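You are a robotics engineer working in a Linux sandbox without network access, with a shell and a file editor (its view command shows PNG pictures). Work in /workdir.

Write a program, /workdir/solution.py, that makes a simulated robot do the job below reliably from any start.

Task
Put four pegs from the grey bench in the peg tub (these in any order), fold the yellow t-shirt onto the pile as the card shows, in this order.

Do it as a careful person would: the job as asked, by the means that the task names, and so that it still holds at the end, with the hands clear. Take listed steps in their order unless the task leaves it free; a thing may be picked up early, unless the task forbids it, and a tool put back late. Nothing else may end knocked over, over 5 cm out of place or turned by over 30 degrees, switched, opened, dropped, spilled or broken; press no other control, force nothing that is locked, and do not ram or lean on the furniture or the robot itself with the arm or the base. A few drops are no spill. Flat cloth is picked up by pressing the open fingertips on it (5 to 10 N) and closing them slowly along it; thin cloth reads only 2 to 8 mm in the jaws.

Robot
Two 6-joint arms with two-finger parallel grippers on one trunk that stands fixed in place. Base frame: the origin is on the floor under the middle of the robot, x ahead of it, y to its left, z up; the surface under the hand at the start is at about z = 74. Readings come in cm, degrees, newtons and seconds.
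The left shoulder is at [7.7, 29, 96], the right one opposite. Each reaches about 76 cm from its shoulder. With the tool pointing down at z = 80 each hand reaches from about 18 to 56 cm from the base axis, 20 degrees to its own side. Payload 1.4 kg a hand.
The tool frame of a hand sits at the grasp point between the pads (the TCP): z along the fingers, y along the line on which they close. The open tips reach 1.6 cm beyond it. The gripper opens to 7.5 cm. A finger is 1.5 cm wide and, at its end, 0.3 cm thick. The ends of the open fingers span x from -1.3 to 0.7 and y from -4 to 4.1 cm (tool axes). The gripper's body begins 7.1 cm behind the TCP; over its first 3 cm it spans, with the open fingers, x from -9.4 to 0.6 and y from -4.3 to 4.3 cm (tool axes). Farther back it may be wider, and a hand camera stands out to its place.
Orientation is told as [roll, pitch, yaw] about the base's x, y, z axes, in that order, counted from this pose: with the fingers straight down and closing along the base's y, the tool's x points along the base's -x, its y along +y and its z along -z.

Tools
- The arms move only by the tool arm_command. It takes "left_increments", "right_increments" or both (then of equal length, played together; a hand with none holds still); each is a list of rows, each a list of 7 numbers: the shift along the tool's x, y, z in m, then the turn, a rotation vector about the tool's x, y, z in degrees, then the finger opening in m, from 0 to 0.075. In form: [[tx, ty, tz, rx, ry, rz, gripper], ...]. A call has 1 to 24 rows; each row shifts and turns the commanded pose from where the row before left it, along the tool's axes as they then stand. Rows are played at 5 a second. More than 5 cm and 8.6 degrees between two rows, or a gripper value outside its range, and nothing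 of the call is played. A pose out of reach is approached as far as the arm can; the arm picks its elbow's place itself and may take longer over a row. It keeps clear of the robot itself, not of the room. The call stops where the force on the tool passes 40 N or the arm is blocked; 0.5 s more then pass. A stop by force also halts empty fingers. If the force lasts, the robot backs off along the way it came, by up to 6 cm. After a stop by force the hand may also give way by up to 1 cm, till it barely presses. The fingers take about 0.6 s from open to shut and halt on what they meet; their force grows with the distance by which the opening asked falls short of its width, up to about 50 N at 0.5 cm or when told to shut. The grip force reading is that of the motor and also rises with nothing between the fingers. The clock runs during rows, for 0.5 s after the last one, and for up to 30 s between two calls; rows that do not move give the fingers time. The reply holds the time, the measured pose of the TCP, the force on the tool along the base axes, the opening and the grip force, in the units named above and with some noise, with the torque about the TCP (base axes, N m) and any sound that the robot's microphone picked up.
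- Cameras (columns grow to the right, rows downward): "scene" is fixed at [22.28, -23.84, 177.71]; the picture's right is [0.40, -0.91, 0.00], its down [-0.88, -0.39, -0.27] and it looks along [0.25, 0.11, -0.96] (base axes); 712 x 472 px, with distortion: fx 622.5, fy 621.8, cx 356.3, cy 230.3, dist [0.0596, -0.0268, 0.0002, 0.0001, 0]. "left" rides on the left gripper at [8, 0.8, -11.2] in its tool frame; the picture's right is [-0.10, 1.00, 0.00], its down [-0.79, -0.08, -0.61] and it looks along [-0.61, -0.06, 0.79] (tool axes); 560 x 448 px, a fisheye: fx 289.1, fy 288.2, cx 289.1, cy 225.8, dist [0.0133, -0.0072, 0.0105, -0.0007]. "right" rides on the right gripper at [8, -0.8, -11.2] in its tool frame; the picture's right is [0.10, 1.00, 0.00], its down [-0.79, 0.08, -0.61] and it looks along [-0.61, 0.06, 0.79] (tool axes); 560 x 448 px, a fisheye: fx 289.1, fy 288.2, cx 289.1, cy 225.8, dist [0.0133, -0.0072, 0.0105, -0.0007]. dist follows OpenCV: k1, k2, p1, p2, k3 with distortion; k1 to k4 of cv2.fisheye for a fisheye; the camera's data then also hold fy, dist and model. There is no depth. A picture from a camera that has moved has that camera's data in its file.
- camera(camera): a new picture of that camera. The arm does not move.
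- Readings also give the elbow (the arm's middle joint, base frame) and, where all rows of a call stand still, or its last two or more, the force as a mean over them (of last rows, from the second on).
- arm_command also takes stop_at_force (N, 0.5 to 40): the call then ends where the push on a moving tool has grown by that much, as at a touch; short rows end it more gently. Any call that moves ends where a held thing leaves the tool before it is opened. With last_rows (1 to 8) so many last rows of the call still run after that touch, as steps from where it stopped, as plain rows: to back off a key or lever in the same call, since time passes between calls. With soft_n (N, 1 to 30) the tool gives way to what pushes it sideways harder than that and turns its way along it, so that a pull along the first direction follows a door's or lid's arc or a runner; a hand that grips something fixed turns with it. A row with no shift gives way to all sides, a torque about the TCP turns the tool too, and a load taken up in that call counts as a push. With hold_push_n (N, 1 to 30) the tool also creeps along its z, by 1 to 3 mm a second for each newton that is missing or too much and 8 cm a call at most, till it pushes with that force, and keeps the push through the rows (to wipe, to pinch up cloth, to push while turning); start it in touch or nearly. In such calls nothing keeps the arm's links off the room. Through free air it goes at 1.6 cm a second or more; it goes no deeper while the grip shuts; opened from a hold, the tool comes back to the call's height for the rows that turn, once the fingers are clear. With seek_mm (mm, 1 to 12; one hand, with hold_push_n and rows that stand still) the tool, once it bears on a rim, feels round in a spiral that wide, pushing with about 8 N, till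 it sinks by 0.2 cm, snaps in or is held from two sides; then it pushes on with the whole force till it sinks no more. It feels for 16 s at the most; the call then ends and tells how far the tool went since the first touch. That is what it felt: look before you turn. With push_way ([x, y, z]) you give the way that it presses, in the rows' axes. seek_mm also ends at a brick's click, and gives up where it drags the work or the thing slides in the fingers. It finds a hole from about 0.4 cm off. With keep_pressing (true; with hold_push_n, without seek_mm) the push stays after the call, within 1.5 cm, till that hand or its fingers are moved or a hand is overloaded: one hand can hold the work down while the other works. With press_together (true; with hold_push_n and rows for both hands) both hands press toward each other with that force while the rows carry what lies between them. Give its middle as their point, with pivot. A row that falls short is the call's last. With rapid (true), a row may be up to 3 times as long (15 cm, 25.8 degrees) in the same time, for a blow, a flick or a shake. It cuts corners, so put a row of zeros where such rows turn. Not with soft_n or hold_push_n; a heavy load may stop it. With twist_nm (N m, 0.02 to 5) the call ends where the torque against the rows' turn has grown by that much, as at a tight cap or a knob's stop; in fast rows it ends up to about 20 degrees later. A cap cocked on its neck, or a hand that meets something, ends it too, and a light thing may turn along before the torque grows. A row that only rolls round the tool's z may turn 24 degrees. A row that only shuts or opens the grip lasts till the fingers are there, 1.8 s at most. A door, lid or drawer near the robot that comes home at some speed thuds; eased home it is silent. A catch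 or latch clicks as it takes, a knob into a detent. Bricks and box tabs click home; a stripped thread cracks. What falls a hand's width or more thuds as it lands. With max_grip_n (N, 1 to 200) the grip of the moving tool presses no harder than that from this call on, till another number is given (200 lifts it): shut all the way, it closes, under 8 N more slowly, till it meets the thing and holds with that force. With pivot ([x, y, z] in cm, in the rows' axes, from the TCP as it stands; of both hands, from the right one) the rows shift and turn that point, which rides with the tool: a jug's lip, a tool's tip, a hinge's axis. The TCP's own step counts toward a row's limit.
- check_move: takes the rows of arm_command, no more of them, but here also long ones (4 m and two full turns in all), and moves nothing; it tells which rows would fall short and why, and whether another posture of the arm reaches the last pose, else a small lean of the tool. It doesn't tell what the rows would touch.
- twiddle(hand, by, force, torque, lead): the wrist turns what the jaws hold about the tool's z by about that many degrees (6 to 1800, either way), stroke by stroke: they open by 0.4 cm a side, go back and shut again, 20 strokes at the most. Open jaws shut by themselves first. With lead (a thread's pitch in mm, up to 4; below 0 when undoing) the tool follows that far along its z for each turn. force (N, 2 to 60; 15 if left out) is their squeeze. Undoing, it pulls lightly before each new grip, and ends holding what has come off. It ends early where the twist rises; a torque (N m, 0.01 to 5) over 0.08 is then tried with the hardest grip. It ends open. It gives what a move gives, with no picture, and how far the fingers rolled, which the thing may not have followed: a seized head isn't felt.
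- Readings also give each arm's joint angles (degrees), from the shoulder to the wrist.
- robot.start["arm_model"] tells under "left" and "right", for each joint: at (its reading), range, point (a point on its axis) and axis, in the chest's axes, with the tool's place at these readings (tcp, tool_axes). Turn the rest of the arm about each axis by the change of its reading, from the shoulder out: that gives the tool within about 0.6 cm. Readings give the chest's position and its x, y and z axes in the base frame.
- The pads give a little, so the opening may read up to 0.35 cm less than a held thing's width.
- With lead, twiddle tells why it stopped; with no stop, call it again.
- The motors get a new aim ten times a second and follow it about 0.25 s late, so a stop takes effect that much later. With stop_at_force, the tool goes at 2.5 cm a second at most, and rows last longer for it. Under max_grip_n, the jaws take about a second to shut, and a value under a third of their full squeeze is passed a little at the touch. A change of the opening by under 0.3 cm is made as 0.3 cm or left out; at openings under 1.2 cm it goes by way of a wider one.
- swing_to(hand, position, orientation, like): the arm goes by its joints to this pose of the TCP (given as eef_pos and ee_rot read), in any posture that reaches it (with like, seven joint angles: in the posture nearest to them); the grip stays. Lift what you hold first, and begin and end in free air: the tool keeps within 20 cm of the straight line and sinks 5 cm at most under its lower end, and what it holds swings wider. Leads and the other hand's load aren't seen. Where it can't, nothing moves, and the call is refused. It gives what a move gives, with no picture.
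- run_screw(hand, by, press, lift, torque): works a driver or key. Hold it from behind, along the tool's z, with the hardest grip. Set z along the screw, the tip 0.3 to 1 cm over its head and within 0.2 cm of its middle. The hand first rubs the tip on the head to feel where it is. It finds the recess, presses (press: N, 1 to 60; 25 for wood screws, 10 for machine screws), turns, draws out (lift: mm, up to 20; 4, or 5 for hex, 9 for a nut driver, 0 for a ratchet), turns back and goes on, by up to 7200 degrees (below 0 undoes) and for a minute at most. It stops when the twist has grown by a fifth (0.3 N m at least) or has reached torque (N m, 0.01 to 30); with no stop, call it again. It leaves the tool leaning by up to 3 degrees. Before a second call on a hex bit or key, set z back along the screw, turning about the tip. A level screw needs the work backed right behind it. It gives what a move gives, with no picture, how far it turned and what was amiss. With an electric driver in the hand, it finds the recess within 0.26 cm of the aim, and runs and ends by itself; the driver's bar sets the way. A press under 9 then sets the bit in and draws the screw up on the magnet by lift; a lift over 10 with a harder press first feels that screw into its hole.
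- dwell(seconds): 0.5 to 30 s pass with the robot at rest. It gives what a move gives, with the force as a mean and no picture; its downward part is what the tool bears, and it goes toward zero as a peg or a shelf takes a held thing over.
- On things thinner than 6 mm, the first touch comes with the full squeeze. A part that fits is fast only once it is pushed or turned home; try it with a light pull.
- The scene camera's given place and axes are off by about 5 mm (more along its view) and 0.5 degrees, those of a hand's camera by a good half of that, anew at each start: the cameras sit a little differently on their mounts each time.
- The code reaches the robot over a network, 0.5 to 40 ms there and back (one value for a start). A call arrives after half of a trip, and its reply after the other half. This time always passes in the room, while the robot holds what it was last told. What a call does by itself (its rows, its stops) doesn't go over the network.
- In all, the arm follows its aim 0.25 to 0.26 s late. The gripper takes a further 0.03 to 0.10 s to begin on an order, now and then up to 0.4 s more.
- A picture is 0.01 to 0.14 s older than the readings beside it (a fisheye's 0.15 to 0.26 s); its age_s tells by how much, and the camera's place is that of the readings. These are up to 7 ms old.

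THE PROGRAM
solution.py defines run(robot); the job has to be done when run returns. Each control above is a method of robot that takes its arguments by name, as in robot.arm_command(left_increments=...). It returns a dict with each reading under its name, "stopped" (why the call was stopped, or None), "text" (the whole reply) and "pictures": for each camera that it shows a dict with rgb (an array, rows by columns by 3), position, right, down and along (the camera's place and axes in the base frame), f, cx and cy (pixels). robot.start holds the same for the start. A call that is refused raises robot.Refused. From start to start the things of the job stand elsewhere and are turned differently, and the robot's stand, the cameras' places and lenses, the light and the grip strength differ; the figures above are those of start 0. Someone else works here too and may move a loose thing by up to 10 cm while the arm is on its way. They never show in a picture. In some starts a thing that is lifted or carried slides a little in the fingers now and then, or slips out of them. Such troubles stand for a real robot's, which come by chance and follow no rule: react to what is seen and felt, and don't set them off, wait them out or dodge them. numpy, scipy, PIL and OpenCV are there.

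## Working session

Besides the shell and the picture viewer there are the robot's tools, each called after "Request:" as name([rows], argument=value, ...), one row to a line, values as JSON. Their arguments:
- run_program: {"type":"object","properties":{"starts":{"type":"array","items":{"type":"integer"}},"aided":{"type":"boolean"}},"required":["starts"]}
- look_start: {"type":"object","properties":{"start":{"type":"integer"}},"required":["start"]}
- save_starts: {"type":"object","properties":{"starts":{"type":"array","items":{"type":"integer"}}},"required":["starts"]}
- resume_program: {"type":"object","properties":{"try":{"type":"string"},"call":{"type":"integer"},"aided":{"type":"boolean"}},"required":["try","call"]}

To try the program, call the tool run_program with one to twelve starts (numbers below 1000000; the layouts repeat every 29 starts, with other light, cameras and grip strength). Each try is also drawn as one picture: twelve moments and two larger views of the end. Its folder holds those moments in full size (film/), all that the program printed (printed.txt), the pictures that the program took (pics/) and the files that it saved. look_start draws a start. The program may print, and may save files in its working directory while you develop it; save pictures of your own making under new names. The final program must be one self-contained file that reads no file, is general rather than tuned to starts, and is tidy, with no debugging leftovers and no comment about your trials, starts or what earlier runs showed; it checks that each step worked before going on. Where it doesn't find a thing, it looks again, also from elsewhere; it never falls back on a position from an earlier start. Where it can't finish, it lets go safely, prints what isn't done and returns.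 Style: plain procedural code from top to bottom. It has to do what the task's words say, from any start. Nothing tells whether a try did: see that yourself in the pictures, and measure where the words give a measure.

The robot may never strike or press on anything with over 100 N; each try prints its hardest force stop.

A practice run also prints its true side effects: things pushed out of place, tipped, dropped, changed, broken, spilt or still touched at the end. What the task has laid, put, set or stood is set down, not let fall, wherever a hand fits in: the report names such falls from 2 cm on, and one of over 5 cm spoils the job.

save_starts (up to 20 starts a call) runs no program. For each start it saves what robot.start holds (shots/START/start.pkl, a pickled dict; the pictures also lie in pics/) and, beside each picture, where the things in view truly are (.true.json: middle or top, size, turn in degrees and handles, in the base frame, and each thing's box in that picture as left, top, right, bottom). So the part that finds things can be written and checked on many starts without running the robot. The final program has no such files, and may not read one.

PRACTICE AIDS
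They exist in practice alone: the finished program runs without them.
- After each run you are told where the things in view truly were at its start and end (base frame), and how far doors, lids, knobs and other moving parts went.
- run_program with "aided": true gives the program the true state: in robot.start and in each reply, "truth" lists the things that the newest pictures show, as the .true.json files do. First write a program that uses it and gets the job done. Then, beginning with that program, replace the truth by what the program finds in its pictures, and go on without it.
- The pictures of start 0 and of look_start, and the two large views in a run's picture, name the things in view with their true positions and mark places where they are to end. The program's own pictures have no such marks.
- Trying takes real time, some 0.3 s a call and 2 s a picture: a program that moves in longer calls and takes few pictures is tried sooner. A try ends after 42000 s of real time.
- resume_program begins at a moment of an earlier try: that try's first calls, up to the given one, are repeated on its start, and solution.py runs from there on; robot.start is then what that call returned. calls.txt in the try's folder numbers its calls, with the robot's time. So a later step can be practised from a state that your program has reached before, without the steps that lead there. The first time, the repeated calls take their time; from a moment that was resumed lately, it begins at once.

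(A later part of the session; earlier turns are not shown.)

```bash
cd /workdir && cat src/a_core.py
```

```text
"""Put four pegs in the tub, then fold the yellow t-shirt onto the pile as the card shows.

Lengths are in cm and angles in degrees, in the base frame. Arm postures are six joint angles.
"""
import itertools

import cv2
import numpy as np
from scipy import ndimage, optimize
from scipy.spatial.transform import Rotation

HANDS = ("left", "right")
OTHER = {"left": "right", "right": "left"}
BASE = {"left": np.array([6.0, 30.0, 96.0]), "right": np.array([6.0, -30.0, 96.0])}
JOINT_LOW = np.array([-140.0, -80.0, 18.0, -85.0, 8.0, -115.0])
JOINT_HIGH = np.array([140.0, 112.0, 170.0, 85.0, 172.0, 115.0])
TUCKED = np.array([0.0, 92.0, 76.0, 90.0, 0.0])
UP = np.array([0.0, 0.0, 1.0])
DOWN = np.diag([-1.0, 1.0, -1.0])
BENCH = 74.0
PEG_SEEN = BENCH + 1.0
TUB_HEIGHT = 4.5
TUB_RADIUS = 5.6
PILE_SEEN = BENCH + 3.5
CARD_SLOPE = 2.7
PEGS = 4
PEG_OPENING = 3.6
LENGTH, BREADTH = 44.0, 31.0
PINCH = 3.5
PRESS = 0.65
HEM_SPAN = 24.0
FOLD_LINE = 9.0
SLACK = 0.7
DRAG_PRESS = 1.0

# What the hand hides in the picture of its own camera.
SHUT_FINGERS = np.array([[284, 184], [306, 184], [372, 285], [384, 322], [425, 332], [425, 448], [150, 448],
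                         [150, 332], [200, 322], [214, 285]])
OPEN_FINGERS = np.array([[205, 170], [390, 165], [505, 305], [480, 448], [110, 448], [95, 315]])

# Top views of the bench are images on this grid: rows run toward the robot, columns to its right.
CELL = 0.25
GRID_X, GRID_Y = np.meshgrid(np.arange(100, -25, -CELL), np.arange(75, -100, -CELL), indexing="ij")
GRID = np.stack([GRID_X, GRID_Y], -1)

# Balls that cover the hand (tool frame) and the arm as they are, and as the robot keeps them off its other arm.
HAND_BALLS = np.array([[-1.5, 2.5, -3], [-1.5, -2.5, -3], [-7.5, 2.5, -9], [-7.5, -2.5, -9], [-1.5, 2.5, -9],
                       [-1.5, -2.5, -9], [8.3, 0, -11.6], [3.5, 0, -12], [-4.45, 0, -13]])
BALL_RADII = np.array([2.0] * 8 + [4.5] * 10)
ZONE_BALLS = np.array([[-1, 4.8, -1.2], [-1, -4.8, -1.2], [-9.6, 6.4, -8.9], [-9.6, -6.4, -8.9], [-0.6, 6.7, -10.4],
                       [-0.6, -6.7, -10.4], [-4.4, 3.6, -17.8], [-4.4, -3.6, -17.8], [8.9, 0, -13], [-8.4, 0, -19.8]])
ZONE_RADII = np.array([1.5, 1.5, 1.6, 1.6, 1.3, 1.3, 3.2, 3.2, 1.9, 4.6, 2.9, 5.7, 4.8, 4.8, 4.8, 9, 6, 5, 5])
ON_ROBOT = 3

state = {}


class Trouble(Exception):
    """A step could not be planned or did not work."""


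# ---------------------------------------------------------------- geometry

def vec(*values):
    return np.array(values, float)


def norm(v):
    return np.linalg.norm(v, axis=-1)


def unit(angle):
    return np.stack([np.cos(np.radians(angle)), np.sin(np.radians(angle))], -1)


def heading(v):
    return np.degrees(np.arctan2(v[..., 1], v[..., 0]))


def wrap(angle, period=360):
    return (angle + period / 2) % period - period / 2


def at(xy, z):
    """Points with these ground positions and heights."""
    xy, z = np.broadcast_arrays(np.asarray(xy, float), np.asarray(z, float)[..., None])
    return np.concatenate([xy, z[..., :1]], -1)


def turned(rotvec):
    rotvec = np.asarray(rotvec, float)
    return Rotation.from_rotvec(rotvec.reshape(-1, 3), degrees=True).as_matrix().reshape(rotvec.shape + (3,))


def placed(shape, origin, angle):
    """A flat shape, its first axis turned to this angle and its origin put there; one for each origin."""
    origin, angle = np.asarray(origin)[..., None, :], np.asarray(angle)[..., None]
    return origin + shape[:, :1] * unit(angle) + shape[:, 1:] * unit(angle + 90)


def cell(xy):
    row = np.clip(np.rint((GRID_X[0, 0] - xy[..., 0]) / CELL), 0, GRID_X.shape[0] - 1)
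    column = np.clip(np.rint((GRID_Y[0, 0] - xy[..., 1]) / CELL), 0, GRID_X.shape[1] - 1)
    return np.nan_to_num(row).astype(int), np.nan_to_num(column).astype(int)


def depth(mask):
    """For each cell, how far it lies inside the mask; below zero outside of it."""
    inside = cv2.distanceTransform(mask.astype(np.uint8), cv2.DIST_L2, 5)
    outside = cv2.distanceTransform((~mask).astype(np.uint8), cv2.DIST_L2, 5)
    return np.clip(np.where(mask, inside - 0.5, 0.5 - outside) * CELL, -200, 200)


def opened(mask, radius):
    return depth(depth(mask) > radius) > -radius


def closed(mask, radius):
    return depth(depth(mask) > -radius) > radius


def patches(mask, least):
    """The connected parts of a mask with at least this area, the largest first."""
    count, labels, stats, _ = cv2.connectedComponentsWithStats(mask.astype(np.uint8))
    order = sorted(range(1, count), key=lambda k: -stats[k, 4])
    return [labels == k for k in order if stats[k, 4] * CELL ** 2 >= least]


# ---------------------------------------------------------------- the arms

def tool(yaw, tilt=0.0, toward=None):
    """Tool axes: fingers down, turned by yaw, then tilted so that they point toward that heading."""
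    yaw, tilt, toward = np.broadcast_arrays(yaw, tilt, yaw if toward is None else toward)
    return turned(at(unit(toward - 90.0), 0) * tilt[..., None]) @ turned(UP * yaw[..., None]) @ DOWN


def bearing(hand, xy):
    return heading(np.asarray(xy)[..., :2] - BASE[hand][:2])


def chain(hand, joints):
    """TCP, tool axes and the places of shoulder, elbow, wrist and last joint."""
    base, shoulder, elbow, pitch, swing, roll = np.moveaxis(np.radians(joints), -1, 0)[..., None]
    out = np.concatenate([np.cos(base), np.sin(base), 0 * base], -1)
    side = np.cross(UP, out)
    upper, fore, link = (out * np.sin(t) + UP * np.cos(t)
                         for t in (shoulder, shoulder + elbow - 0.2402, shoulder + elbow + pitch))
    places = [BASE[hand] + 2 * out]
    for length, way in ((26.4, upper), (25.22, fore), (7.41, link)):
        places.append(places[-1] + length * way)
    z = link * np.sin(swing) + side * np.cos(swing)
    x = np.cross(side, link)
    x = x * np.cos(roll) + np.cross(z, x) * np.sin(roll)
    return places[-1] + 16.6 * z + 4.45 * x, np.stack([x, np.cross(z, x), z], -1), places


def pose_of(hand, joints):
    return chain(hand, joints)[:2]


def solve(hand, tcp, axes, limited=True):
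    """The joints that give this pose; NaN where there are none."""
    x, z = axes[..., 0], axes[..., 2]
    last = tcp - 16.6 * z - 4.45 * x - BASE[hand]
    base = heading(last)
    out, side = at(unit(base), 0), at(unit(base + 90), 0)
    pitch = np.arctan2((z * out).sum(-1), z[..., 2]) % (2 * np.pi)
    far = (last * out).sum(-1) - 2 - 7.41 * np.sin(pitch)
    high = last[..., 2] - 7.41 * np.cos(pitch)
    bend = np.arccos(np.clip((far ** 2 + high ** 2 - 26.4 ** 2 - 25.22 ** 2) / (2 * 26.4 * 25.22), -1, 1))
    shoulder = np.arctan2(far, high) - np.arctan2(25.22 * np.sin(bend), 26.4 + 25.22 * np.cos(bend))
    unrolled = np.cross(side, out * np.sin(pitch)[..., None] + UP * np.cos(pitch)[..., None])
    roll = np.arctan2((x * np.cross(z, unrolled)).sum(-1), (x * unrolled).sum(-1))
    swing = np.arccos(np.clip((z * side).sum(-1), -1, 1))
    joints = np.degrees(np.stack([np.radians(base), shoulder, bend + 0.2402, pitch - shoulder - bend - 0.2402,
                                  swing, roll], -1))
    if limited:
        motors = joints - state["offsets"][hand]
        cramped = motors[..., 2] - motors[..., 1] > 175
        joints[((motors < JOINT_LOW) | (motors > JOINT_HIGH)).any(-1) | (bend < 0.2) | cramped] = np.nan
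    return joints


def balls(hand, joints, cover=HAND_BALLS):
    """Middles of the balls that cover a hand and its arm."""
    tcp, axes, (shoulder, elbow, wrist, last) = chain(hand, joints)
    arm = [last, wrist] + [wrist + (elbow - wrist) * k for k in (0.25, 0.5, 0.75, 1)]
    arm += [elbow + (shoulder - elbow) * k for k in (0.33, 0.67, 1)]
    return np.concatenate([tcp[..., None, :] + cover @ np.swapaxes(axes, -1, -2), np.stack(arm, -2)], -2)


def on_plate(points, margin=0):
    """Whether these places are over the robot's own top plate."""
    return (points[..., 0] < 16.5 + margin) & (abs(points[..., 1]) < 52 + margin)


def set_heights(heights):
    """Keep a map of how high things stand, widened for each size of ball."""
    heights = np.where(on_plate(GRID), np.maximum(heights, 92), heights)
    state["heights"] = {}
    for radius in set(BALL_RADII):
        disc = cv2.getStructuringElement(cv2.MORPH_ELLIPSE, (2 * int(radius / CELL) + 1,) * 2)
        state["heights"][radius] = cv2.dilate(heights.astype(np.float32), disc)


def headroom(hand, joints):
    """How far the hand and arm, but for the fingertips, stay above everything; below zero if out of reach."""
    middles = balls(hand, joints)
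    room = [middles[..., k, 2] - radius - state["heights"][radius][cell(middles[..., k, :])]
            for k, radius in enumerate(BALL_RADII[:-ON_ROBOT])]
    return np.nan_to_num(np.min(room, 0), nan=-99)


def leeway(hand, joints, other=None):
    """How far the whole hand and arm stay off everything, the other arm included."""
    other = aim_joints(OTHER[hand]) if other is None else other
    tcp = pose_of(hand, joints)[0]
    tips = tcp[..., 2] - 2.6 - state["heights"][4.5][cell(tcp)]
    apart = gap({hand: joints, OTHER[hand]: other}) - 2.5
    return np.nan_to_num(np.min([headroom(hand, joints), tips, apart], 0), nan=-99)


def gap(joints):
    """How far the two arms stay apart, both truly and by their motors' readings."""
    gaps = []
    for read in (0, 1):
        left, right = (balls(hand, joints[hand] - read * state["offsets"][hand], ZONE_BALLS) for hand in HANDS)
        apart = norm(left[..., :, None, :] - right[..., None, :, :]) - ZONE_RADII - ZONE_RADII[:, None]
        gaps.append(apart.min((-1, -2)) + 2 * (1 - read))
    return np.nan_to_num(np.minimum(*gaps), nan=-99)


def postures(hand, tcp, yaw, margin=0.3):
    """For each point, joints that put the TCP there, as upright and as near to this yaw as they can; else NaN."""
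    tilts = np.r_[np.arange(0, 50, 3.0), np.arange(50, 111, 6.0), -8, -16, -24, 10, 20, 30, 40, 50]
    inward = np.arange(len(tilts)) >= len(tilts) - 5
    facing = bearing(hand, tcp)[..., None]
    roll = np.clip(wrap(np.asarray(yaw)[..., None] - facing), -105, 105)
    joints = solve(hand, tcp[..., None, :], tool(facing + roll, tilts, np.where(inward, 180, facing)))
    cost = np.where(headroom(hand, joints) > margin, abs(tilts), np.inf)
    best = np.take_along_axis(joints, cost.argmin(-1)[..., None, None], -2)[..., 0, :]
    return np.where(np.isfinite(cost.min(-1))[..., None], best, np.nan)


def tip_drop(axes, opening):
    """How far the lowest fingertip is under the TCP."""
    x, y, z = np.moveaxis(axes[..., 2, :], -1, 0)
    return np.maximum(0.8 * x, -0.7 * x) + abs(y) * (opening / 2 + 0.2) - 1.6 * z


def choices(*options):
    """Every combination of these options, as one flat array for each."""
    return [grid.ravel().astype(float) for grid in np.meshgrid(*options)]


def read_pose(hand):
    reply = state["reply"]
    axes = Rotation.from_euler("xyz", reply[hand + "_ee_rot"], degrees=True).as_matrix() @ DOWN
    return vec(*reply[hand + "_eef_pos"]), axes


def read_joints(hand):
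    """Where the joints truly are."""
    return solve(hand, *read_pose(hand), limited=False) + state["offsets"][hand]


def aim_joints(hand):
    """Where the joints were last told to be."""
    return solve(hand, *state["aim"][hand], limited=False) + state["offsets"][hand]


def aim_point(hand):
    return pose_of(hand, aim_joints(hand))[0]


def lag(hand):
    """How far the TCP stays off its aim."""
    return pose_of(hand, read_joints(hand))[0] - aim_point(hand)


def width(hand):
    return state["reply"][hand + "_width"]


def holds(hand):
    return width(hand) > 0.1 and state["opening"][hand] == 0


# ---------------------------------------------------------------- moving

def between(ways, shares):
    """Postures at these places along a list of postures, counted in steps of the list."""
    return np.stack([np.interp(shares, np.arange(len(ways)), joint) for joint in np.transpose(ways)], -1)


def paced(ways, step):
    """Rows of postures for each hand that follow its way at an even speed, the hands in step."""
    count = len(next(iter(ways.values()))) - 1
    shares = np.linspace(0, count, 30 * count + 1)
    effort = np.full(len(shares) - 1, 1e-6)
    for hand, way in ways.items():
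        tcp, axes = pose_of(hand, between(way, shares))
        turn = Rotation.from_matrix(np.swapaxes(axes[:-1], 1, 2) @ axes[1:]).magnitude()
        effort = np.max([effort, norm(np.diff(tcp, axis=0)) / step, np.degrees(turn) / 7.9], 0)
    total = np.concatenate([[0], np.cumsum(effort)])
    shares = np.interp(np.linspace(0, total[-1], int(np.ceil(total[-1])) + 1)[1:], total, shares)
    return {hand: between(way, shares) for hand, way in ways.items()}


def move(*legs, step=4.6, opening=None, rest=0, **options):
    """Play legs of {hand: postures to pass}, with the fingers going to this opening, then rest some rows."""
    ways = {hand: [aim_joints(hand)] for hand in legs[0]}
    for leg in legs:
        for hand, rows in paced({h: [ways[h][-1], *leg[h]] for h in leg}, step).items():
            ways[hand] += list(rows)
    rows = {}
    for hand, way in ways.items():
        if opening is not None:
            state["opening"][hand] = opening
        tcp, axes = state["aim"][hand]
        rows[hand] = []
        for next_tcp, next_axes in zip(*pose_of(hand, np.array(way[1:] + way[-1:] * rest) - state["offsets"][hand])):
            turn = Rotation.from_matrix(axes.T @ next_axes).as_rotvec(degrees=True)
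            rows[hand].append(np.r_[(next_tcp - tcp) @ axes / 100, turn, state["opening"][hand] / 100].tolist())
            tcp, axes = next_tcp, next_axes
        state["aim"][hand] = tcp, axes
    for first in range(0, len(rows[hand]), 24):
        state["reply"] = state["robot"].arm_command(
            **{hand + "_increments": rows[hand][first:first + 24] for hand in rows}, **options)
        if state["reply"]["stopped"] or "out of reach" in state["reply"]["text"]:
            log("STOP", state["reply"]["stopped"], [l for l in state["reply"]["text"].split("\n") if "reach" in l])  #dev
            for hand in rows:
                state["aim"][hand] = read_pose(hand)
            raise Trouble(state["reply"]["stopped"] or "a move fell short")


def grip(hands, opening, rest=0, **options):
    move({hand: [aim_joints(hand)] for hand in hands}, opening=opening, rest=rest, **options)


def tilted(hand, tcp, axes):
    """The joints for these poses, with the tool tilted outward as far as it must be; NaN where that does not help."""
    tilts = turned(at(unit(bearing(hand, tcp) - 90), 0)[..., None, :] * np.arange(0, 60, 2.0)[:, None])
    options = solve(hand, tcp[..., None, :], tilts @ axes[..., None, :, :])
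    first = np.isnan(options[..., 0]).argmin(-1)
    return np.take_along_axis(options, first[..., None, None], -2)[..., 0, :]


def raised(hand, joints, rise):
    """The posture that much straight above this one; None if there is none."""
    tcp, axes = pose_of(hand, joints)
    joints = tilted(hand, tcp + UP * rise, axes)
    return None if np.isnan(joints[0]) else joints


def route(hand, start, goal, other):
    """Legs of a way between two postures that is clear of the room and of the other arm; None if there is none."""
    ends = [pose_of(hand, joints)[0] for joints in (start, goal)]
    tucked = [np.r_[joints[0], TUCKED] for joints in (start, goal)]
    best = -np.inf, None
    for height, detour in itertools.product((0, 83, 88, 95), ([], tucked, tucked[:1], tucked[1:])):
        lifts = [raised(hand, joints, max(0, height - tcp[2])) for joints, tcp in zip((start, goal), ends)]
        if any(lift is None for lift in lifts):
            continue
        room = leeway(hand, between([lifts[0], *detour, lifts[1]], np.linspace(0, len(detour) + 1, 60)), other).min()
        if room > best[0] + 0.3:
            best = room, [lifts[0]], detour + [lifts[1]], [goal]
        if best[0] > 1.5:
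            break
    if best[0] < min(0, gap({hand: start, OTHER[hand]: other}) - 2.5) - 0.5:
        return None
    legs = []
    for leg in best[1:]:
        if abs(leg[-1] - start).max() > 0.01 or len(leg) > 1:
            legs.append({hand: leg})
        start = leg[-1]
    return legs or [{hand: [goal]}]


def parked(hand):
    return np.r_[60 if hand == "left" else -75, TUCKED]


def travel(goals, opening=None, rest=0):
    """Take the hands to these postures one after the other, by way of their parking places if need be."""
    aside = [[]] + [[(hand, parked(hand)) for hand in hands] for count in (1, 2)
                    for hands in itertools.permutations(HANDS, count) if not any(map(holds, hands))]
    for first, then in itertools.product(aside, itertools.permutations(goals.items())):
        places, trips = {hand: aim_joints(hand) for hand in HANDS}, []
        for hand, goal in first + list(then):
            trips.append(route(hand, places[hand], goal, places[OTHER[hand]]))
            places[hand] = goal
            if trips[-1] is None:
                break
        else:
            for legs in trips:
                move(*legs, opening=opening if list(legs[0])[0] in goals else None, rest=rest)
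            return
    raise Trouble("there is no clear way for the hands")


def rise(hands, height, opening=None):
    """Lift these hands straight up, as far as they can go."""
    goals = {}
    for hand in hands:
        lifts = (raised(hand, aim_joints(hand), height * share) for share in (1, 0.6, 0.3))
        goals[hand] = [next((lift for lift in lifts if lift is not None), aim_joints(hand))]
    move(goals, opening=opening)


def park(hand):
    """Take a hand out of the way, to its own side."""
    if abs(parked(hand) - aim_joints(hand)).max() > 8:
        travel({hand: parked(hand)})


def wake(robot):
    state.clear()
    state.update(robot=robot, reply=robot.start, offsets={}, skew={}, tint={}, mount={})
    for hand in HANDS:
        state["offsets"][hand], state["skew"][hand], state["tint"][hand] = np.zeros(6), np.zeros(3), np.zeros(3)
        tcp, axes = read_pose(hand)
        picture = robot.start["pictures"][hand]
        state["mount"][hand] = (picture["position"] - tcp) @ axes, axes.T @ frame_of(picture)
    state["aim"] = {hand: read_pose(hand) for hand in HANDS}
    state["opening"] = {hand: min(width(hand), 7.5) for hand in HANDS}
    far = np.min([norm(GRID - BASE[hand][:2]) for hand in HANDS], 0)
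    set_heights(np.clip(BENCH + CARD_SLOPE * np.maximum(far - 54, GRID_X - 58), BENCH + 7, BENCH + 27))
```

```bash
cd /workdir && cat src/b_sight.py src/c_bench.py
```

```text
# ---------------------------------------------------------------- seeing

def frame_of(picture):
    return np.stack([picture["right"], picture["down"], picture["along"]], 1)


def snapshot(hand):
    """A picture from a hand once it has come to rest, with the motor angles at which it was taken."""
    for _ in range(8):
        before = read_pose(hand)[0]
        state["reply"] = state["robot"].dwell(seconds=0.5)
        if norm(read_pose(hand)[0] - before) < 0.08:
            break
    reply = state["robot"].camera(camera=hand)
    state["truth"] = reply.get("truth")  #dev
    picture = reply["pictures"][hand]
    place, frame = state["mount"][hand]
    axes = frame_of(picture) @ frame.T
    motors = solve(hand, picture["position"] - axes @ place, axes, limited=False)
    hidden = SHUT_FINGERS if width(hand) < 1.2 else OPEN_FINGERS
    view = dict(picture, hand=hand, motors=motors, hidden=hidden, other=read_joints(OTHER[hand]))
    state.setdefault("views", []).append(dict(view, rgb=None, truth=state["truth"], ncall=CALLS[0]))  #dev
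    return view


def lens(view):
    """Where the camera truly was, and its axes."""
    hand = view["hand"]
    tcp, axes = pose_of(hand, view["motors"] + state["offsets"][hand])
    place, frame = state["mount"][hand]
    return tcp + axes @ place, axes @ frame @ turned(state["skew"][hand])


def pixels(view, points):
    place, frame = lens(view)
    local = (points - place) @ frame
    side = norm(local[..., :2]) + 1e-9
    angle = np.minimum(np.arctan2(side, local[..., 2]), 1.3)
    spread = angle * np.polyval([*view["dist"][::-1], 1], angle ** 2)
    return local[..., :2] * (spread / side)[..., None] * (view["f"], view["fy"]) + (view["cx"], view["cy"])


def clear_field(view):
    """The part of a picture that shows the room and not the robot."""
    clear = np.zeros(view["rgb"].shape[:2], np.uint8)
    cv2.circle(clear, (int(view["cx"]), int(view["cy"])), int(view["f"] * 1.04), 1, -1)
    cv2.fillPoly(clear, [view["hidden"]], 0)
    middles = balls(OTHER[view["hand"]], view["other"])
    for pixel, size in zip(pixels(view, middles), (BALL_RADII + 3) / norm(middles - lens(view)[0])):
        cv2.circle(clear, tuple(pixel.astype(int).tolist()), int(min(size, 1) * view["f"]), 0, -1)
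    return cv2.erode(clear, np.ones((5, 5)), borderValue=0)


def is_grey(colours):
    red, green, blue = np.moveaxis(colours, -1, 0)
    return (abs(red - blue) < 0.11) & (abs(red - green) < 0.075)


def top_view(view, z):
    """A picture laid on the grid at this height, and how well each cell is seen.

    The colours are logarithms, with the bench at zero. Highlights are stretched, as the camera clips them.
    """
    place = lens(view)[0]
    points = at(GRID, z)
    where = pixels(view, points).astype(np.float32)
    colours = cv2.remap(view["rgb"].astype(np.float32), where, None, cv2.INTER_LINEAR)
    colours = np.log(colours + 8 * np.maximum(colours - 244, 0) + 4)
    colours = cv2.GaussianBlur(colours, (0, 0), 0.6) - state["tint"][view["hand"]]
    over_plate = place + (points - place) * (place[2] - 92) / (place[2] - z)
    seen = (cv2.remap(clear_field(view), where, None, cv2.INTER_NEAREST) > 0) & ~on_plate(over_plate, 1)
    distance = norm(points - place)
    quality = seen * (place[2] - z) / distance * (30 / np.maximum(distance, 30)) ** 2
    grey = colours[is_grey(colours) & (quality > 0.15), 1]
    return colours - (np.percentile(grey, 40) if len(grey) else np.log(130)), quality


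def mosaic(views, z):
    """One top view made of the best parts of several pictures."""
    colours, quality = top_view(views[0], z)
    for view in views[1:]:
        more, better = top_view(view, z)
        colours = np.where((better > quality)[..., None], more, colours)
        quality = np.maximum(quality, better)
    return colours, quality


def coloured(colours, name):
    red, green, blue = np.moveaxis(colours, -1, 0)
    if name == "red":
        return (red - green > 0.7) & (red - blue > 0.7)
    if name == "yellow":
        return (green - blue > 0.5) & (red > green) & (red - green < 0.6)
    if name == "green":
        return (green - red > 0.25) & (green > blue - 0.05)
    if name == "wood":
        return (red - blue > 0.26) & (red - green < 0.5) & (red > -0.7)
    return is_grey(colours) & (abs(green) < 0.3)


def outline(mask):
    contours = cv2.findContours(mask.astype(np.uint8), cv2.RETR_EXTERNAL, cv2.CHAIN_APPROX_NONE)[0]
    columns, rows = max(contours, key=len)[:, 0].T
    return GRID[rows, columns]


def box_of(mask):
    """Middle, heading of the long side, length and breadth of the smallest rectangle round a mask."""
    middle, sides, angle = cv2.minAreaRect(outline(mask).astype(np.float32))
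    return vec(*middle), angle + 90 * (sides[1] > sides[0]), max(sides) + CELL, min(sides) + CELL


def rim_of(mask, near=0.5, far=2.0):
    """The cells just round a mask."""
    return depth(mask).clip(-far, -near) == depth(mask)


def whole(mask, quality):
    return quality[rim_of(mask, 0, 0.6)].min() > 0.05


def find_tub(view):
    """The middle of the red tub, if this picture shows all of it."""
    colours, quality = top_view(view, BENCH + TUB_HEIGHT / 2)
    for patch in patches(closed(coloured(colours, "red") & (quality > 0), 1), 60)[:1]:
        middle, _, length, breadth = box_of(patch)
        if 9 < breadth < 14 and length < 20 and whole(patch, quality):
            return middle


def find_sail(view, z=PILE_SEEN):
    """The top shirt of the pile and the middle of the white sail printed on it, if this picture shows the sail."""
    colours, quality = top_view(view, z)
    for patch in patches(coloured(colours, "green") & (quality > 0), 120):
        top = opened(ndimage.binary_fill_holes(closed(patch, 2.5)), 1)
        sail = (depth(top) > 0.5) & (colours[..., 0] > 0.1) & (abs(colours[..., 0] - colours[..., 2]) < 0.2)
        if top.sum() * CELL ** 2 < 600 and 18 < sail.sum() * CELL ** 2 < 65 and whole(closed(sail, 1), quality):
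            return top, GRID[sail].mean(0)


def find_pegs(view):
    """Middle and heading of each peg that lies by itself on the bench in this picture."""
    colours, quality = top_view(view, PEG_SEEN)
    pegs = []
    cloth = depth(opened(coloured(colours, "yellow"), 1.2)) > -0.5
    for patch in patches(closed(coloured(colours, "wood") & ~cloth & (quality > 0), 0.4), 6):
        if patch.sum() * CELL ** 2 > 26:
            continue
        points = GRID[patch]
        spreads, ways = np.linalg.eigh(np.cov(points.T))
        breadth, length = np.sqrt(12 * spreads)
        if 6.3 < length < 9.5 and breadth < 3.3 and whole(patch, quality):
            if (is_grey(colours) | cloth)[rim_of(patch)].mean() > 0.55:
                pegs.append((points.mean(0), heading(ways[:, 1])))
    return pegs


def viewpoint(hand, target, height, roll=0.0, least_tilt=0.0):
    """A posture with the TCP at this height whose camera has the target in its clear field."""
    facing = bearing(hand, target)
    axes = tool(facing + roll, np.arange(least_tilt, 71, 5.0), facing)
    sight, place = axes @ vec(-0.2, 0, 0.98), axes @ state["mount"][hand][0]
    joints = solve(hand, at(target, BENCH) - sight * (BENCH - height - place[:, 2:]) / sight[:, 2:] - place, axes)
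    joints = joints[leeway(hand, joints) > 2]
    return joints[0] if len(joints) else None


def look_from(hand, joints):
    travel({hand: joints}, opening=0, rest=2)
    return snapshot(hand)


# ---------------------------------------------------------------- getting to know the bench and the arms

def learn_tint(views):
    """Take the bench round the tub and the shirt for grey."""
    found = []
    for view in views:
        colours, quality = top_view(view, BENCH)
        for patch in patches((coloured(colours, "red") | coloured(colours, "yellow")) & (quality > 0.12), 50):
            found.append(np.median(colours[rim_of(patch, 2, 8) & (quality > 0)], 0))
    if found:
        tint = np.median(found, 0)
        state["tint"][views[0]["hand"]] += tint - tint[1]
    return bool(found)


def sight_lines(views):
    """Match the pegs, the tub and the sail between pictures: their places, and each picture's rays to them."""
    sightings = []
    for view in views:
        tub, sail = find_tub(view), find_sail(view)
        points = [at(middle, PEG_SEEN) for middle, _ in find_pegs(view)]
        points += [] if tub is None else [at(tub, BENCH + TUB_HEIGHT / 2)]
        sightings.append((view, np.reshape(points, (-1, 3)), None if sail is None else at(sail[1], PILE_SEEN)))
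    sails = [sail for _, _, sail in sightings if sail is not None]
    counts = np.array([len(points) for _, points, _ in sightings])
    if (counts > 1).sum() < 4 or not sails:
        raise Trouble("the pegs, the tub and the pile were not seen well enough")
    marks = sightings[np.where(counts > 5, 0, counts).argmax()][1]
    lines = []
    for view, points, sail in sightings:
        matches = [] if sail is None else [(sail, len(marks))]
        if len(points) > 1:
            shifts = (marks[:, None] - points).reshape(-1, 3) * (1, 1, 0)
            misses = norm((marks[:, None] - points - shifts[:, None, None]) * (1, 1, 9))
            misses = misses[(misses.min(1).clip(0, 3).sum(1) + 0.1 * norm(shifts)).argmin()]
            matches += [(point, miss.argmin()) for point, miss in zip(points, misses.T) if miss.min() < 2.5]
        if matches:
            place, frame = lens(view)
            lines.append((view, (np.array([m[0] for m in matches]) - place) @ frame, [m[1] for m in matches]))
    return np.vstack([marks, np.median(sails, 0)]), lines


def calibrate(views):
    """Find the errors of the joints and cameras that make all pictures agree; give the sail's place."""
    marks, lines = sight_lines(views)
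    blur = np.where(marks[:, 2] == BENCH + TUB_HEIGHT / 2, 0.024, 0.008)
    usual = np.r_[0, TUCKED]

    def misfit(guess):
        for hand, errors in zip(HANDS, guess[:18].reshape(2, 9)):
            state["offsets"][hand], state["skew"][hand] = errors[:6].copy(), errors[6:].copy()
        places = guess[18:].reshape(-1, 3)
        misses = [guess[:18] / np.tile([2.5] * 6 + [0.5, 0.2, 0.2], 2),
                  (places - marks)[:, 2] / np.where(marks[:, 2] == PEG_SEEN, 0.02, 0.5)]
        misses += [(pose_of(hand, usual + state["offsets"][hand])[0] - pose_of(hand, usual)[0]) / 0.7 for hand in HANDS]
        for view, rays, which in lines:
            place, frame = lens(view)
            rays = rays @ frame.T
            miss = place + rays * (places[which, 2:] - place[2]) / rays[:, 2:] - places[which]
            miss = miss[:, :2] / (blur[which] * norm(rays) ** 2 / -rays[:, 2])[:, None]
            misses.append((miss / (1 + norm(miss)[:, None] ** 2 / 6) ** 0.4).ravel())
        return np.concatenate(misses)

    fit = optimize.least_squares(misfit, np.r_[np.zeros(18), marks.ravel()], max_nfev=40)
    log("calibrated", len(lines), np.median(abs(misfit(fit.x))), fit.x[:18], fit.x[-3:])  #dev
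    misfit(fit.x)
    return fit.x[-3:]


def learn_bench(views):
    """Map where the bench is, and how high the card stands on it."""
    colours, quality = mosaic(views, BENCH)
    bare = (coloured(colours, "bench") | coloured(colours, "yellow")) & (quality > 0.02)
    bare = patches(closed(opened(closed(bare, 0.3), 1.5), 3), 1000)
    if not bare:
        raise Trouble("the bench was not made out")
    state["card"] = np.zeros(GRID_X.shape)
    printed = is_grey(colours) & (abs(colours[..., 1]) > 0.3) & (quality > 0.02) & (norm(GRID) > 45)
    for card in patches(closed(opened(closed(printed, 2.5), 3), 8), 300)[:1]:
        points = GRID[card]
        inward = unit(heading(points.mean(0)) + np.arange(-20, 46))
        behind = points @ inward.T
        front = np.percentile(behind, 0.3, axis=0)
        foot = (behind < front + 2).sum(0).argmax()
        behind = GRID @ inward[foot] - front[foot] + 1
        state["card"] = np.clip(CARD_SLOPE * behind, 0, 28) * (depth(card) > -2.5)
    state["bench"] = ndimage.binary_fill_holes(bare[0]) & (state["card"] == 0)


def find_pile(view):
    """Middle and collar's heading, length and breadth of the pile's top shirt, if this picture shows its full size."""
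    found = find_sail(view, state["pile_top"])
    if found:
        middle, angle, length, breadth = box_of(found[0])
        log("pile", middle, angle, length, breadth)  #dev
        if 20 < length < 23.5 and 16.6 < breadth < 19.5:
            return np.r_[middle, wrap(angle + 180 * ((found[1] - middle) @ unit(angle) > 0)), length, breadth]


def map_things():
    """Bring the maps of heights and of the bench's free places up to date."""
    middle, (angle, length, breadth) = state["pile"][:2], state["pile"][2:]
    along, across = (abs((GRID - middle) @ unit(angle + turn)) for turn in (0, 90))
    pile = (along < length / 2 + 1) & (across < breadth / 2 + 1)
    tub = norm(GRID - state["tub"]) < TUB_RADIUS + 0.5
    set_heights(BENCH + np.max([state["card"], pile * (state["pile_top"] - BENCH), tub * TUB_HEIGHT,
                                state["shirt"] * state["heap"]], 0))
    state["free_of_tub"] = depth(state["bench"] & ~pile)
    state["free"] = depth(state["bench"] & ~pile & ~tub)
    state["obstacles"] = -depth(pile | (state["card"] > 0))


def sweep(hand, facings):
    """Pictures of the bench from a near and a far place in each of these directions."""
    park(OTHER[hand])
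    stands = [solve(hand, at(BASE[hand][:2] + far * unit(facing), z), tool(facing, tilt))
              for facing in facings for far, z, tilt in ((25, 103, 6), (46, 101, 20))]
    return [look_from(hand, joints) for joints in stands if leeway(hand, joints) > 0]


def views_of(hand, target, stands):
    """Pictures of a place, taken one at a time from each (height, roll, tilt) that the hand can take."""
    park(OTHER[hand])
    for stand in stands:
        joints = viewpoint(hand, target, *stand)
        if joints is not None:
            yield look_from(hand, joints)


def nearest_hand(xy):
    return min(HANDS, key=lambda hand: norm(xy - BASE[hand][:2]))


def seek(hand, find, place, what):
    """Look at a place, from elsewhere if need be, till this finder sees its thing."""
    for view in views_of(hand, place, ((96, 0, 0), (104, 0, 0), (98, 50, 0), (98, -50, 0), (112, 0, 20))):
        found = find(view)
        if found is not None:
            return found
    raise Trouble(f"{what} was not found")


def sails_in(views):
    return [found[1] for found in map(find_sail, views) if found]


def get_to_know():
    """Survey the bench, calibrate the arms, find the tub, the pile and the shirt; give the pictures taken."""
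    views = []
    for hand, facings, more in (("right", (-50, -5, 40), (70,)), ("left", (5, -40), (45, -70))):
        seen = sweep(hand, facings)
        if not learn_tint(seen):
            seen += sweep(hand, more)
            if not learn_tint(seen):
                raise Trouble("the bench was not found")
        views += seen
    sails = sails_in(views)
    if not sails or min(sail[0] for sail in sails) < 25:
        views += sweep("right", (-90,))
        sails = sails_in(views)
    pegs = [middle for view in views for middle, _ in find_pegs(view)]
    if not sails or not pegs:
        raise Trouble("the pile and the pegs were not both found")

    stands = ((100, 0, 0), (90, 70, 0), (100, 50, 15), (108, 0, 30), (100, -50, 15), (90, -70, 0), (88, 0, 20))
    close = [view for hand in HANDS for view in views_of(hand, np.median(pegs, 0), stands)]
    over_pile = list(views_of(nearest_hand(sails[0]), np.median(sails, 0), stands))
    sail = calibrate(views + close + over_pile)
    learn_bench(views)

    colours, quality = mosaic(views, BENCH + 2)
    near_bench = (depth(closed(state["bench"], 12)) > 0) & (state["card"] == 0) & (quality > 0.05)
    tub, shirt = (patches(coloured(colours, name) & near_bench, 50) for name in ("red", "yellow"))
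    if not tub or not shirt:
        raise Trouble("the tub and the shirt were not both found")
    place = GRID[tub[0]].mean(0)
    state["bench"] |= (depth(tub[0]) > -4) & (state["card"] == 0)
    state.update(shirt=shirt[0], heap=6, pile_top=sail[2])
    piles = [pile for pile in map(find_pile, over_pile) if pile is not None]
    state["pile"] = np.median(piles, 0) if piles else seek(nearest_hand(sail[:2]), find_pile, sail[:2], "the pile")
    state["tub"] = seek(nearest_hand(place), find_tub, place, "the tub")
    map_things()
    return views + close
```

```bash
cd /workdir && cat src/d_pegs.py; cat dev/x2.py dev/hooks.py dev/hooks2.py dev/mk.sh dev/s0.py dev/s1.py dev/off.py
```

```text
# ---------------------------------------------------------------- the pegs and their tub

def drop_ways(hand, held, axes, yaw, count, shift=(0, 1.1)):
    """Postures over the tub and in it that lay the peg level, for grips with the TCP this far from under the peg."""
    facing = bearing(hand, state["tub"])
    spot = at(placed(vec(shift) * (1, (-1) ** count), state["tub"], facing)[0], BENCH + (1.7 if count else 0.8))
    spin = turned(UP * (facing - yaw)[..., None])
    tcp = spot + (spin @ held[..., None])[..., 0]
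    return np.stack([solve(hand, tcp + height * UP, spin @ axes) for height in (5, 0)], -2)


def plan_peg(hand, peg, angle, count):
    """The cost of the best grip on a peg, its postures over and at the peg, its opening, and the grip for drop_ways."""
    flip, twist, lean, side, shift = choices((0, 180), (0, 15, -15, 30, -30, 45, -45), np.arange(-48, 49, 4),
                                             (0, 10, -10, 20, -20), (0, 1.3, -1.3))
    yaw = angle + flip + twist
    axes = turned(at(unit(yaw), 0) * side[:, None]) @ tool(yaw, lean)
    pads = peg + shift[:, None] * unit(angle)
    opening = PEG_OPENING + 0.05 * abs(twist)
    tcp = at(pads - axes[:, :2, 2], BENCH + 0.3 + tip_drop(axes, opening))
    held = tcp - at(peg, BENCH)
    ways = np.concatenate([np.stack([solve(hand, tcp + height * UP, axes) for height in (4, 0)], 1),
                           drop_ways(hand, held, axes, yaw, count)], 1)
    on_cloth = np.max([depth(state["shirt"])[cell(pads + way * unit(yaw + 90))] for way in (-2, 2)], 0)
    cost = 0.6 * abs(twist) + 0.3 * abs(lean) + 1.2 * abs(side) + 6 * abs(shift) + 10 * np.clip(on_cloth + 1, 0, 2)
    cost += 15 * np.clip(0.5 - headroom(hand, ways).min(1), 0, None) + 0.5 * np.clip(45 - ways[..., 2], 0, None).max(1)
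    best = np.nan_to_num(cost, nan=np.inf).argmin()
    return np.nan_to_num(cost[best], nan=np.inf), ways[best, :2], opening[best], (held[best], axes[best], yaw[best])


def peg_near(place):
    """A finder for the peg that lies at a place."""
    def find(view):
        pegs = [peg for peg in find_pegs(view) if norm(peg[0] - place) < 3]
        return min(pegs, key=lambda peg: norm(peg[0] - place), default=None)
    return find


def stow_peg(peg, angle, count):
    """Take the peg that was seen here and lay it in the tub, which holds so many already."""
    hand = min(HANDS, key=lambda hand: plan_peg(hand, peg, angle, count)[0])
    peg, angle = seek(hand, peg_near(peg), peg, "a peg")
    cost, (over, down), opening, held = plan_peg(hand, peg, angle, count)
    log("peg", hand, peg, angle, cost, [t["centre"] for t in true("peg") if norm(t["centre"][:2] - peg) < 3])  #dev
    if cost > 150:
        raise Trouble("a peg is out of reach")
    travel({hand: over}, opening=opening)
    move({hand: [down]}, step=2, rest=1)
    grip([hand], 0)
    log("took", width(hand), pose_of(hand, read_joints(hand))[0] - aim_point(hand))  #dev
    if not 1.0 < width(hand) < 2.5:
        raise Trouble("a peg was missed")
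    move({hand: [over]})
    try:
        state["tub"] = seek(hand, find_tub, state["tub"], "the tub")
        log("tub", state["tub"], width(hand), [t["centre"] for t in true("peg tub")])  #dev
        map_things()
        above, inside = drop_ways(hand, *held, count)
        if width(hand) < 1.0 or np.isnan([above, inside]).any():
            raise Trouble("a peg could not be brought to the tub")
        travel({hand: above})
    except Trouble:
        if width(hand) > 1.0:
            travel({hand: over})
            move({hand: [down]}, step=2)
        raise
    for shift in ((0, -1.1), (-1.2, 0), (1.2, 0), (0, 2.2), None):
        move({hand: [inside]}, step=2, rest=2)
        log("drop", lag(hand))  #dev
        if lag(hand)[2] < 1.2 or shift is None:
            break
        ways = drop_ways(hand, *held, count, shift)
        if not np.isnan(ways).any():
            move({hand: [above]}, {hand: ways[:1]})
            above, inside = ways
    grip([hand], width(hand) + 0.9, rest=1)
    move({hand: [above]}, step=3)


def loose_pegs(views):
    """The pegs that these pictures show on the bench, those seen most often first."""
    seen = [peg for view in views for peg in find_pegs(view) if state["free_of_tub"][cell(peg[0])] > -1]
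    pegs = []
    while seen:
        groups = [[other for other in seen if norm(other[0] - peg[0]) < 2.2] for peg in seen]
        best = max(range(len(seen)), key=lambda k: len(groups[k]))
        if len(groups[best]) > 1:
            pegs.append(seen[best])
        seen = [peg for peg in seen if norm(peg[0] - seen[best][0]) >= 2.2]
    return pegs


def stow_pegs(views):
    """Put the pegs in the tub, and look again till none is left on the bench."""
    count = 0
    for again in range(6):
        pegs = loose_pegs(views)
        log("pegs", count, *[peg[0] for peg in pegs])  #dev
        if count >= PEGS and not pegs:
            return
        count = min(count, max(PEGS - len(pegs), 0))
        for peg, angle in pegs:
            try:
                stow_peg(peg, angle, count)
                count += 1
            except Trouble as trouble:
                log("trouble", trouble)  #dev
                let_go()
        tub = state["tub"]
        views = sweep("left", (25, -10, -45)) + sweep("right", (50, 15, -20) if again % 2 else (35, 0))
        views += views_of(nearest_hand(tub), tub, ((100, 0, 0), (100, 60, 0)))
    raise Trouble("not all four pegs are in the tub")


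def plan_slide(hand, goal):
    """Postures that hold the tub by its rim on its way to this place: on the bench, just off it, and over it."""
    round_by, flip, side, lean = choices(np.arange(0, 360, 15), (90, -90), (0, 10, 20), np.arange(-48, 49, 6))
    axes = turned(at(unit(round_by + 90), 0) * side[:, None]) @ tool(round_by + flip, lean)
    rim = at((TUB_RADIUS - 0.3) * unit(round_by), BENCH + TUB_HEIGHT - 1.2) - 0.5 * axes[..., 2]
    tcp = at(np.linspace(state["tub"], goal, 5), 0) + rim[:, None]
    ways = np.stack([solve(hand, tcp + height * UP, axes[:, None]) for height in (0, 0.7, 5)], 1)
    able = ~np.isnan(ways).any((1, 2, 3))
    cost = (0.5 * abs(lean) + abs(side - 6) + np.clip(40 - ways[..., 2], 0, None).max((1, 2)))[able]
    cost[headroom(hand, ways[able]).min((1, 2)) < 0.3] = np.inf
    return ways[able][cost.argmin()] if np.isfinite(cost).any() else None


def slide_tub(goals, costs):
    """Take the tub by its rim to the cheapest of these places that it can go to."""
    room = np.minimum(state["free_of_tub"], -depth(state["shirt"]))[cell(np.linspace(state["tub"], goals, 12, axis=1))]
    clear = room.min(1) > min(room[0, 0], TUB_RADIUS + 1) - 1
    options = [(costs[k] + 0.1 * far, hand, goals[k]) for k in np.flatnonzero(clear) for hand in HANDS
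               for far in [max(norm(place - BASE[hand][:2]) for place in (goals[k], state["tub"]))] if far < 71]
    for _, hand, goal in sorted(options, key=lambda option: option[0])[:40]:
        if plan_slide(hand, goal) is not None:
            state["tub"] = seek(hand, find_tub, state["tub"], "the tub")
            ways = plan_slide(hand, goal)
            if ways is not None:
                break
    else:
        raise Trouble("the tub has no free way")
    down, carried, over = ways
    travel({hand: over[0]}, opening=3.2)
    move({hand: down[:1]}, step=2, rest=1)
    grip([hand], 0, rest=2, max_grip_n=20)
    log("rim", hand, width(hand), state["tub"], goal, down[0])  #dev
    try:
        move({hand: carried[:1]}, {hand: carried[1:]}, {hand: down[-1:]}, step=2.5, rest=1)
    finally:
        grip([hand], 2, rest=1, max_grip_n=200)
        rise([hand], 6)
    state["tub"] = seek(hand, find_tub, goal, "the tub")
    map_things()


def clear_tub_from(area):
    """Set the tub aside, away from the pile, if it stands near this area."""
    away = -depth(area)
    far = np.min([norm(GRID - BASE[hand][:2]) for hand in HANDS], 0)
    cost = 0.1 * norm(GRID - state["home"]) - 0.15 * norm(GRID - state["pile"][:2]) - np.minimum(away, 22)
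    cost += np.clip(far - 60, 0, None) + np.clip(28 - far, 0, None)
    goals = GRID[::12, ::12][state["free_of_tub"][::12, ::12] > TUB_RADIUS + 3]
    for _ in range(2):
        better = goals[cost[cell(goals)] < cost[cell(state["tub"])] - 3]
        if away[cell(state["tub"])] > TUB_RADIUS + 5 or not len(better):
            return
        try:
            slide_tub(better, cost[cell(better)])
        except Trouble as trouble:
            log("trouble", trouble)  #dev
            return


def put_tub_back():
    goals = np.vstack([state["home"], GRID[::8, ::8][state["free_of_tub"][::8, ::8] > TUB_RADIUS + 1]])
    for attempt in range(5):
        state["tub"] = seek(nearest_hand(state["tub"]), find_tub, state["tub"], "the tub")
        off = norm(state["tub"] - state["home"])
        if off < 2.5 + 0.5 * attempt:
            return
        better = goals[norm(goals - state["home"]) < off - 1]
        slide_tub(better, norm(better - state["home"]))
    raise Trouble("the tub is not back in its place")


def run(robot):
    wake(Counted(robot))
    try:
        views = get_to_know()
        state["home"] = state["tub"]
        log("tub", state["tub"], "pile", state["pile"], state["pile_top"])
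        stow_pegs(views)
        state["spread"] = plan_spread()
        area = np.zeros(GRID_X.shape, np.uint8)
        rows, columns = cell(placed(np.array([[-2, 17], [LENGTH, 28], [LENGTH, -28], [-2, -17]]), *state["spread"]))
        clear_tub_from(cv2.fillPoly(area, [np.stack([columns, rows], 1)], 1) > 0)
        checkpoint("pegs")
        if STAGE > 0:
            spread_shirt()
            checkpoint("flat")
        else:
            put_tub_back()
    except Exception:
        log(traceback.format_exc())
    log("creep", *[c for c in state["creep"] if c > 0.025], len(state["creep"]))
    pickle.dump(state.get("views"), open("views.pkl", "wb"))


import time, pickle, zlib, traceback
T0 = time.time()
CALLS = [0]
LIMIT = 4500


def log(*a):
    with open('log.txt', 'a') as f:
        print(f"{CALLS[0]}:{state['reply'].get('time', 0):.0f}/{time.time()-T0:.0f}", *[str(np.round(x, 1).tolist()).replace(', ', ',') if isinstance(x, (np.ndarray, np.floating, float)) else x for x in a], file=f)


def true(name):
    return [t for t in state.get('truth') or state['reply'].get('truth') or [] if t['name'] == name]


def keep(colours):
    state['kept'] = n = state.get('kept', 0) + 1
    t = (true('yellow t-shirt') or [{}])[0]
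    log('seen', n, 'area', int(state['shirt'].sum() * CELL ** 2), t.get('lies_open'), t.get('top_z'))
    with open(f'top{n:02d}.pkl', 'wb') as f:
        f.write(zlib.compress(pickle.dumps((np.clip(np.exp(colours) * 130, 0, 255).astype(np.uint8), state['shirt'], t, CALLS[0]))))


def checkpoint(name):
    log('checkpoint', name)
    with open(f'ck_{name}.pkl', 'wb') as f:
        f.write(zlib.compress(pickle.dumps({k: (v.astype(np.float16) if k == 'card' else v) for k, v in state.items() if k not in ('robot', 'reply', 'views', 'heights', 'free', 'free_of_tub', 'obstacles')})))


class Counted:
    def __init__(s, robot): s.r = robot; s.start = robot.start; s.Refused = robot.Refused
    def __getattr__(s, name):
        def call(**k):
            CALLS[0] += 1
            if time.time() - T0 > LIMIT: raise TimeoutError
            return getattr(s.r, name)(**k)
        return call


def restore(robot, path):
    robot = Counted(robot)
    robot.start = dict(robot.start, pictures=pickle.load(open('/workdir/shots/0/start.pkl', 'rb'))['pictures'])
    wake(robot)
    saved = pickle.loads(zlib.decompress(open(path, 'rb').read()))
    state.update({k: v for k, v in saved.items() if k not in ('aim', 'opening', 'kept', 'truth')}); state['card'] = state['card'].astype(float); state['heap'] = 0
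    map_things()
    row = lambda h: [[0, 0, -0.01, 0, 0, 0, round(state['opening'][h] / 100, 4) * (width(h) > 1.2)]] * 2
    state['reply'] = state['robot'].arm_command(left_increments=row('left'), right_increments=row('right'), stop_at_force=0.5)
    log('resync', state['reply']['stopped'])
    state['aim'] = {hand: read_pose(hand) for hand in HANDS}
    state['opening'] = {h: min(width(h), 7.5) * (width(h) > 1.2) for h in HANDS}
    log('lag', lag('left'), lag('right'))


def keep_views():
    state['robot'].camera(camera='scene')
    state['robot'].camera(camera='right')


def side_view(hand, target, far=22, height=81):
    """a low picture of a place, for my own eyes"""
    park(OTHER[hand])
    facing = bearing(hand, target)
    for tilt in (100, 90, 80, 70, 60):
        for z in (height, height + 3, height + 6):
            axes = tool(facing + 180, tilt, facing)
            for ax in (tool(facing + 90, tilt, facing), tool(facing - 90, tilt, facing), tool(facing, tilt - 20)):
                joints = solve(hand, at(target - far * unit(facing), z), ax)
                if leeway(hand, joints) > 0.5:
                    travel({hand: joints}, opening=0, rest=2); snapshot(hand); log('side view', tilt, z, joints); return
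    log('no side view')
#!/bin/bash
# mk.sh [extra dev files...] : src/*.py + hooks + extras -> solution.py
cd /workdir; cat src/*.py dev/hooks.py $(for e in "$@"; do echo dev/$e.py; done) > solution.py; python3 -c "import ast;ast.parse(open('solution.py').read())"; date
STAGE = 0
STAGE = 1
"""offline access to src/*"""
import sys,glob,pickle,time,types; sys.path.insert(0,'/workdir/dev')
import util
for f in sorted(glob.glob('/workdir/src/*.py')): exec(compile(open(f).read(),f,'exec'))
QUIET=[0]
def log(*a):
    if not QUIET[0]: print(*[np.round(x, 1).tolist() if isinstance(x, (np.ndarray, np.floating, float)) else x for x in a])
def boot(st): wake(types.SimpleNamespace(start=pickle.load(open(f'/workdir/shots/{st%29}/start.pkl','rb'))))
def views10(st):
    import an10
    boot(st); V,pegs=an10.load(st); out=[]
    for h,tag,cam,rj,aj,oj in V:
        if tag=='quick': continue
        place,frame=state['mount'][h]; axes=frame_of(cam)@frame.T
        out.append(dict(cam,hand=h,tag=tag,motors=solve(h,cam['position']-axes@place,axes,limited=False),hidden=SHUT_FINGERS,other=oj))
    return out,pegs
def show(colours): return np.clip(np.exp(colours)*130,0,255).astype(np.uint8)
def px(xy):
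    r,c=cell(np.asarray(xy,float)[...,:2]); return np.stack([c,r],-1).astype(np.int32)
def save(ims,n,name='s',scale=1):
    im=util.grid(ims,n)
    if scale!=1: im=cv2.resize(im,None,fx=scale,fy=scale,interpolation=cv2.INTER_AREA)
    cv2.imwrite(f'/workdir/tmp/{name}.png',im[...,::-1])
import zlib,os,re
def load_run(run,st):
    """views of a run with pictures, state offsets set from log"""
    d=f'/workdir/runs/{run}_start{st}'; boot(st)
    V=pickle.load(open(d+'/views.pkl','rb')); F=sorted((f for f in glob.glob(d+'/pics/*.png') if not os.path.basename(f).startswith('000')),key=lambda f:int(os.path.basename(f).split('_')[0]))
    assert len(V)==len(F),(len(V),len(F))
    import json
    for h in HANDS:
        p=json.load(open(d+f'/pics/000_{h}.json')); p={k:np.array(v) if isinstance(v,list) else v for k,v in p.items()}
    F=[f for v,f in zip(V,F) if v]; V=[v for v in V if v]
    for v,f in zip(V,F): v['rgb']=cv2.imread(f)[...,::-1].copy(); v['call']=int(os.path.basename(f).split('_')[0])-1
    m=re.search(r'(\d+):.*calibrated \d+ \S+ (\[.*?\]) (\[.*?\])',open(d+'/log.txt').read())
    if m:
        x=np.array(eval(m[2])).reshape(2,9)
        for h,e in zip(HANDS,x): state['offsets'][h],state['skew'][h]=e[:6],e[6:]
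        state['pile_top']=eval(m[3])[2]; state['cal_call']=int(m[1])
    for h in HANDS:
        S=[v for v in V[:14] if v['hand']==h]
        if S: learn_tint(S)
    return V
```

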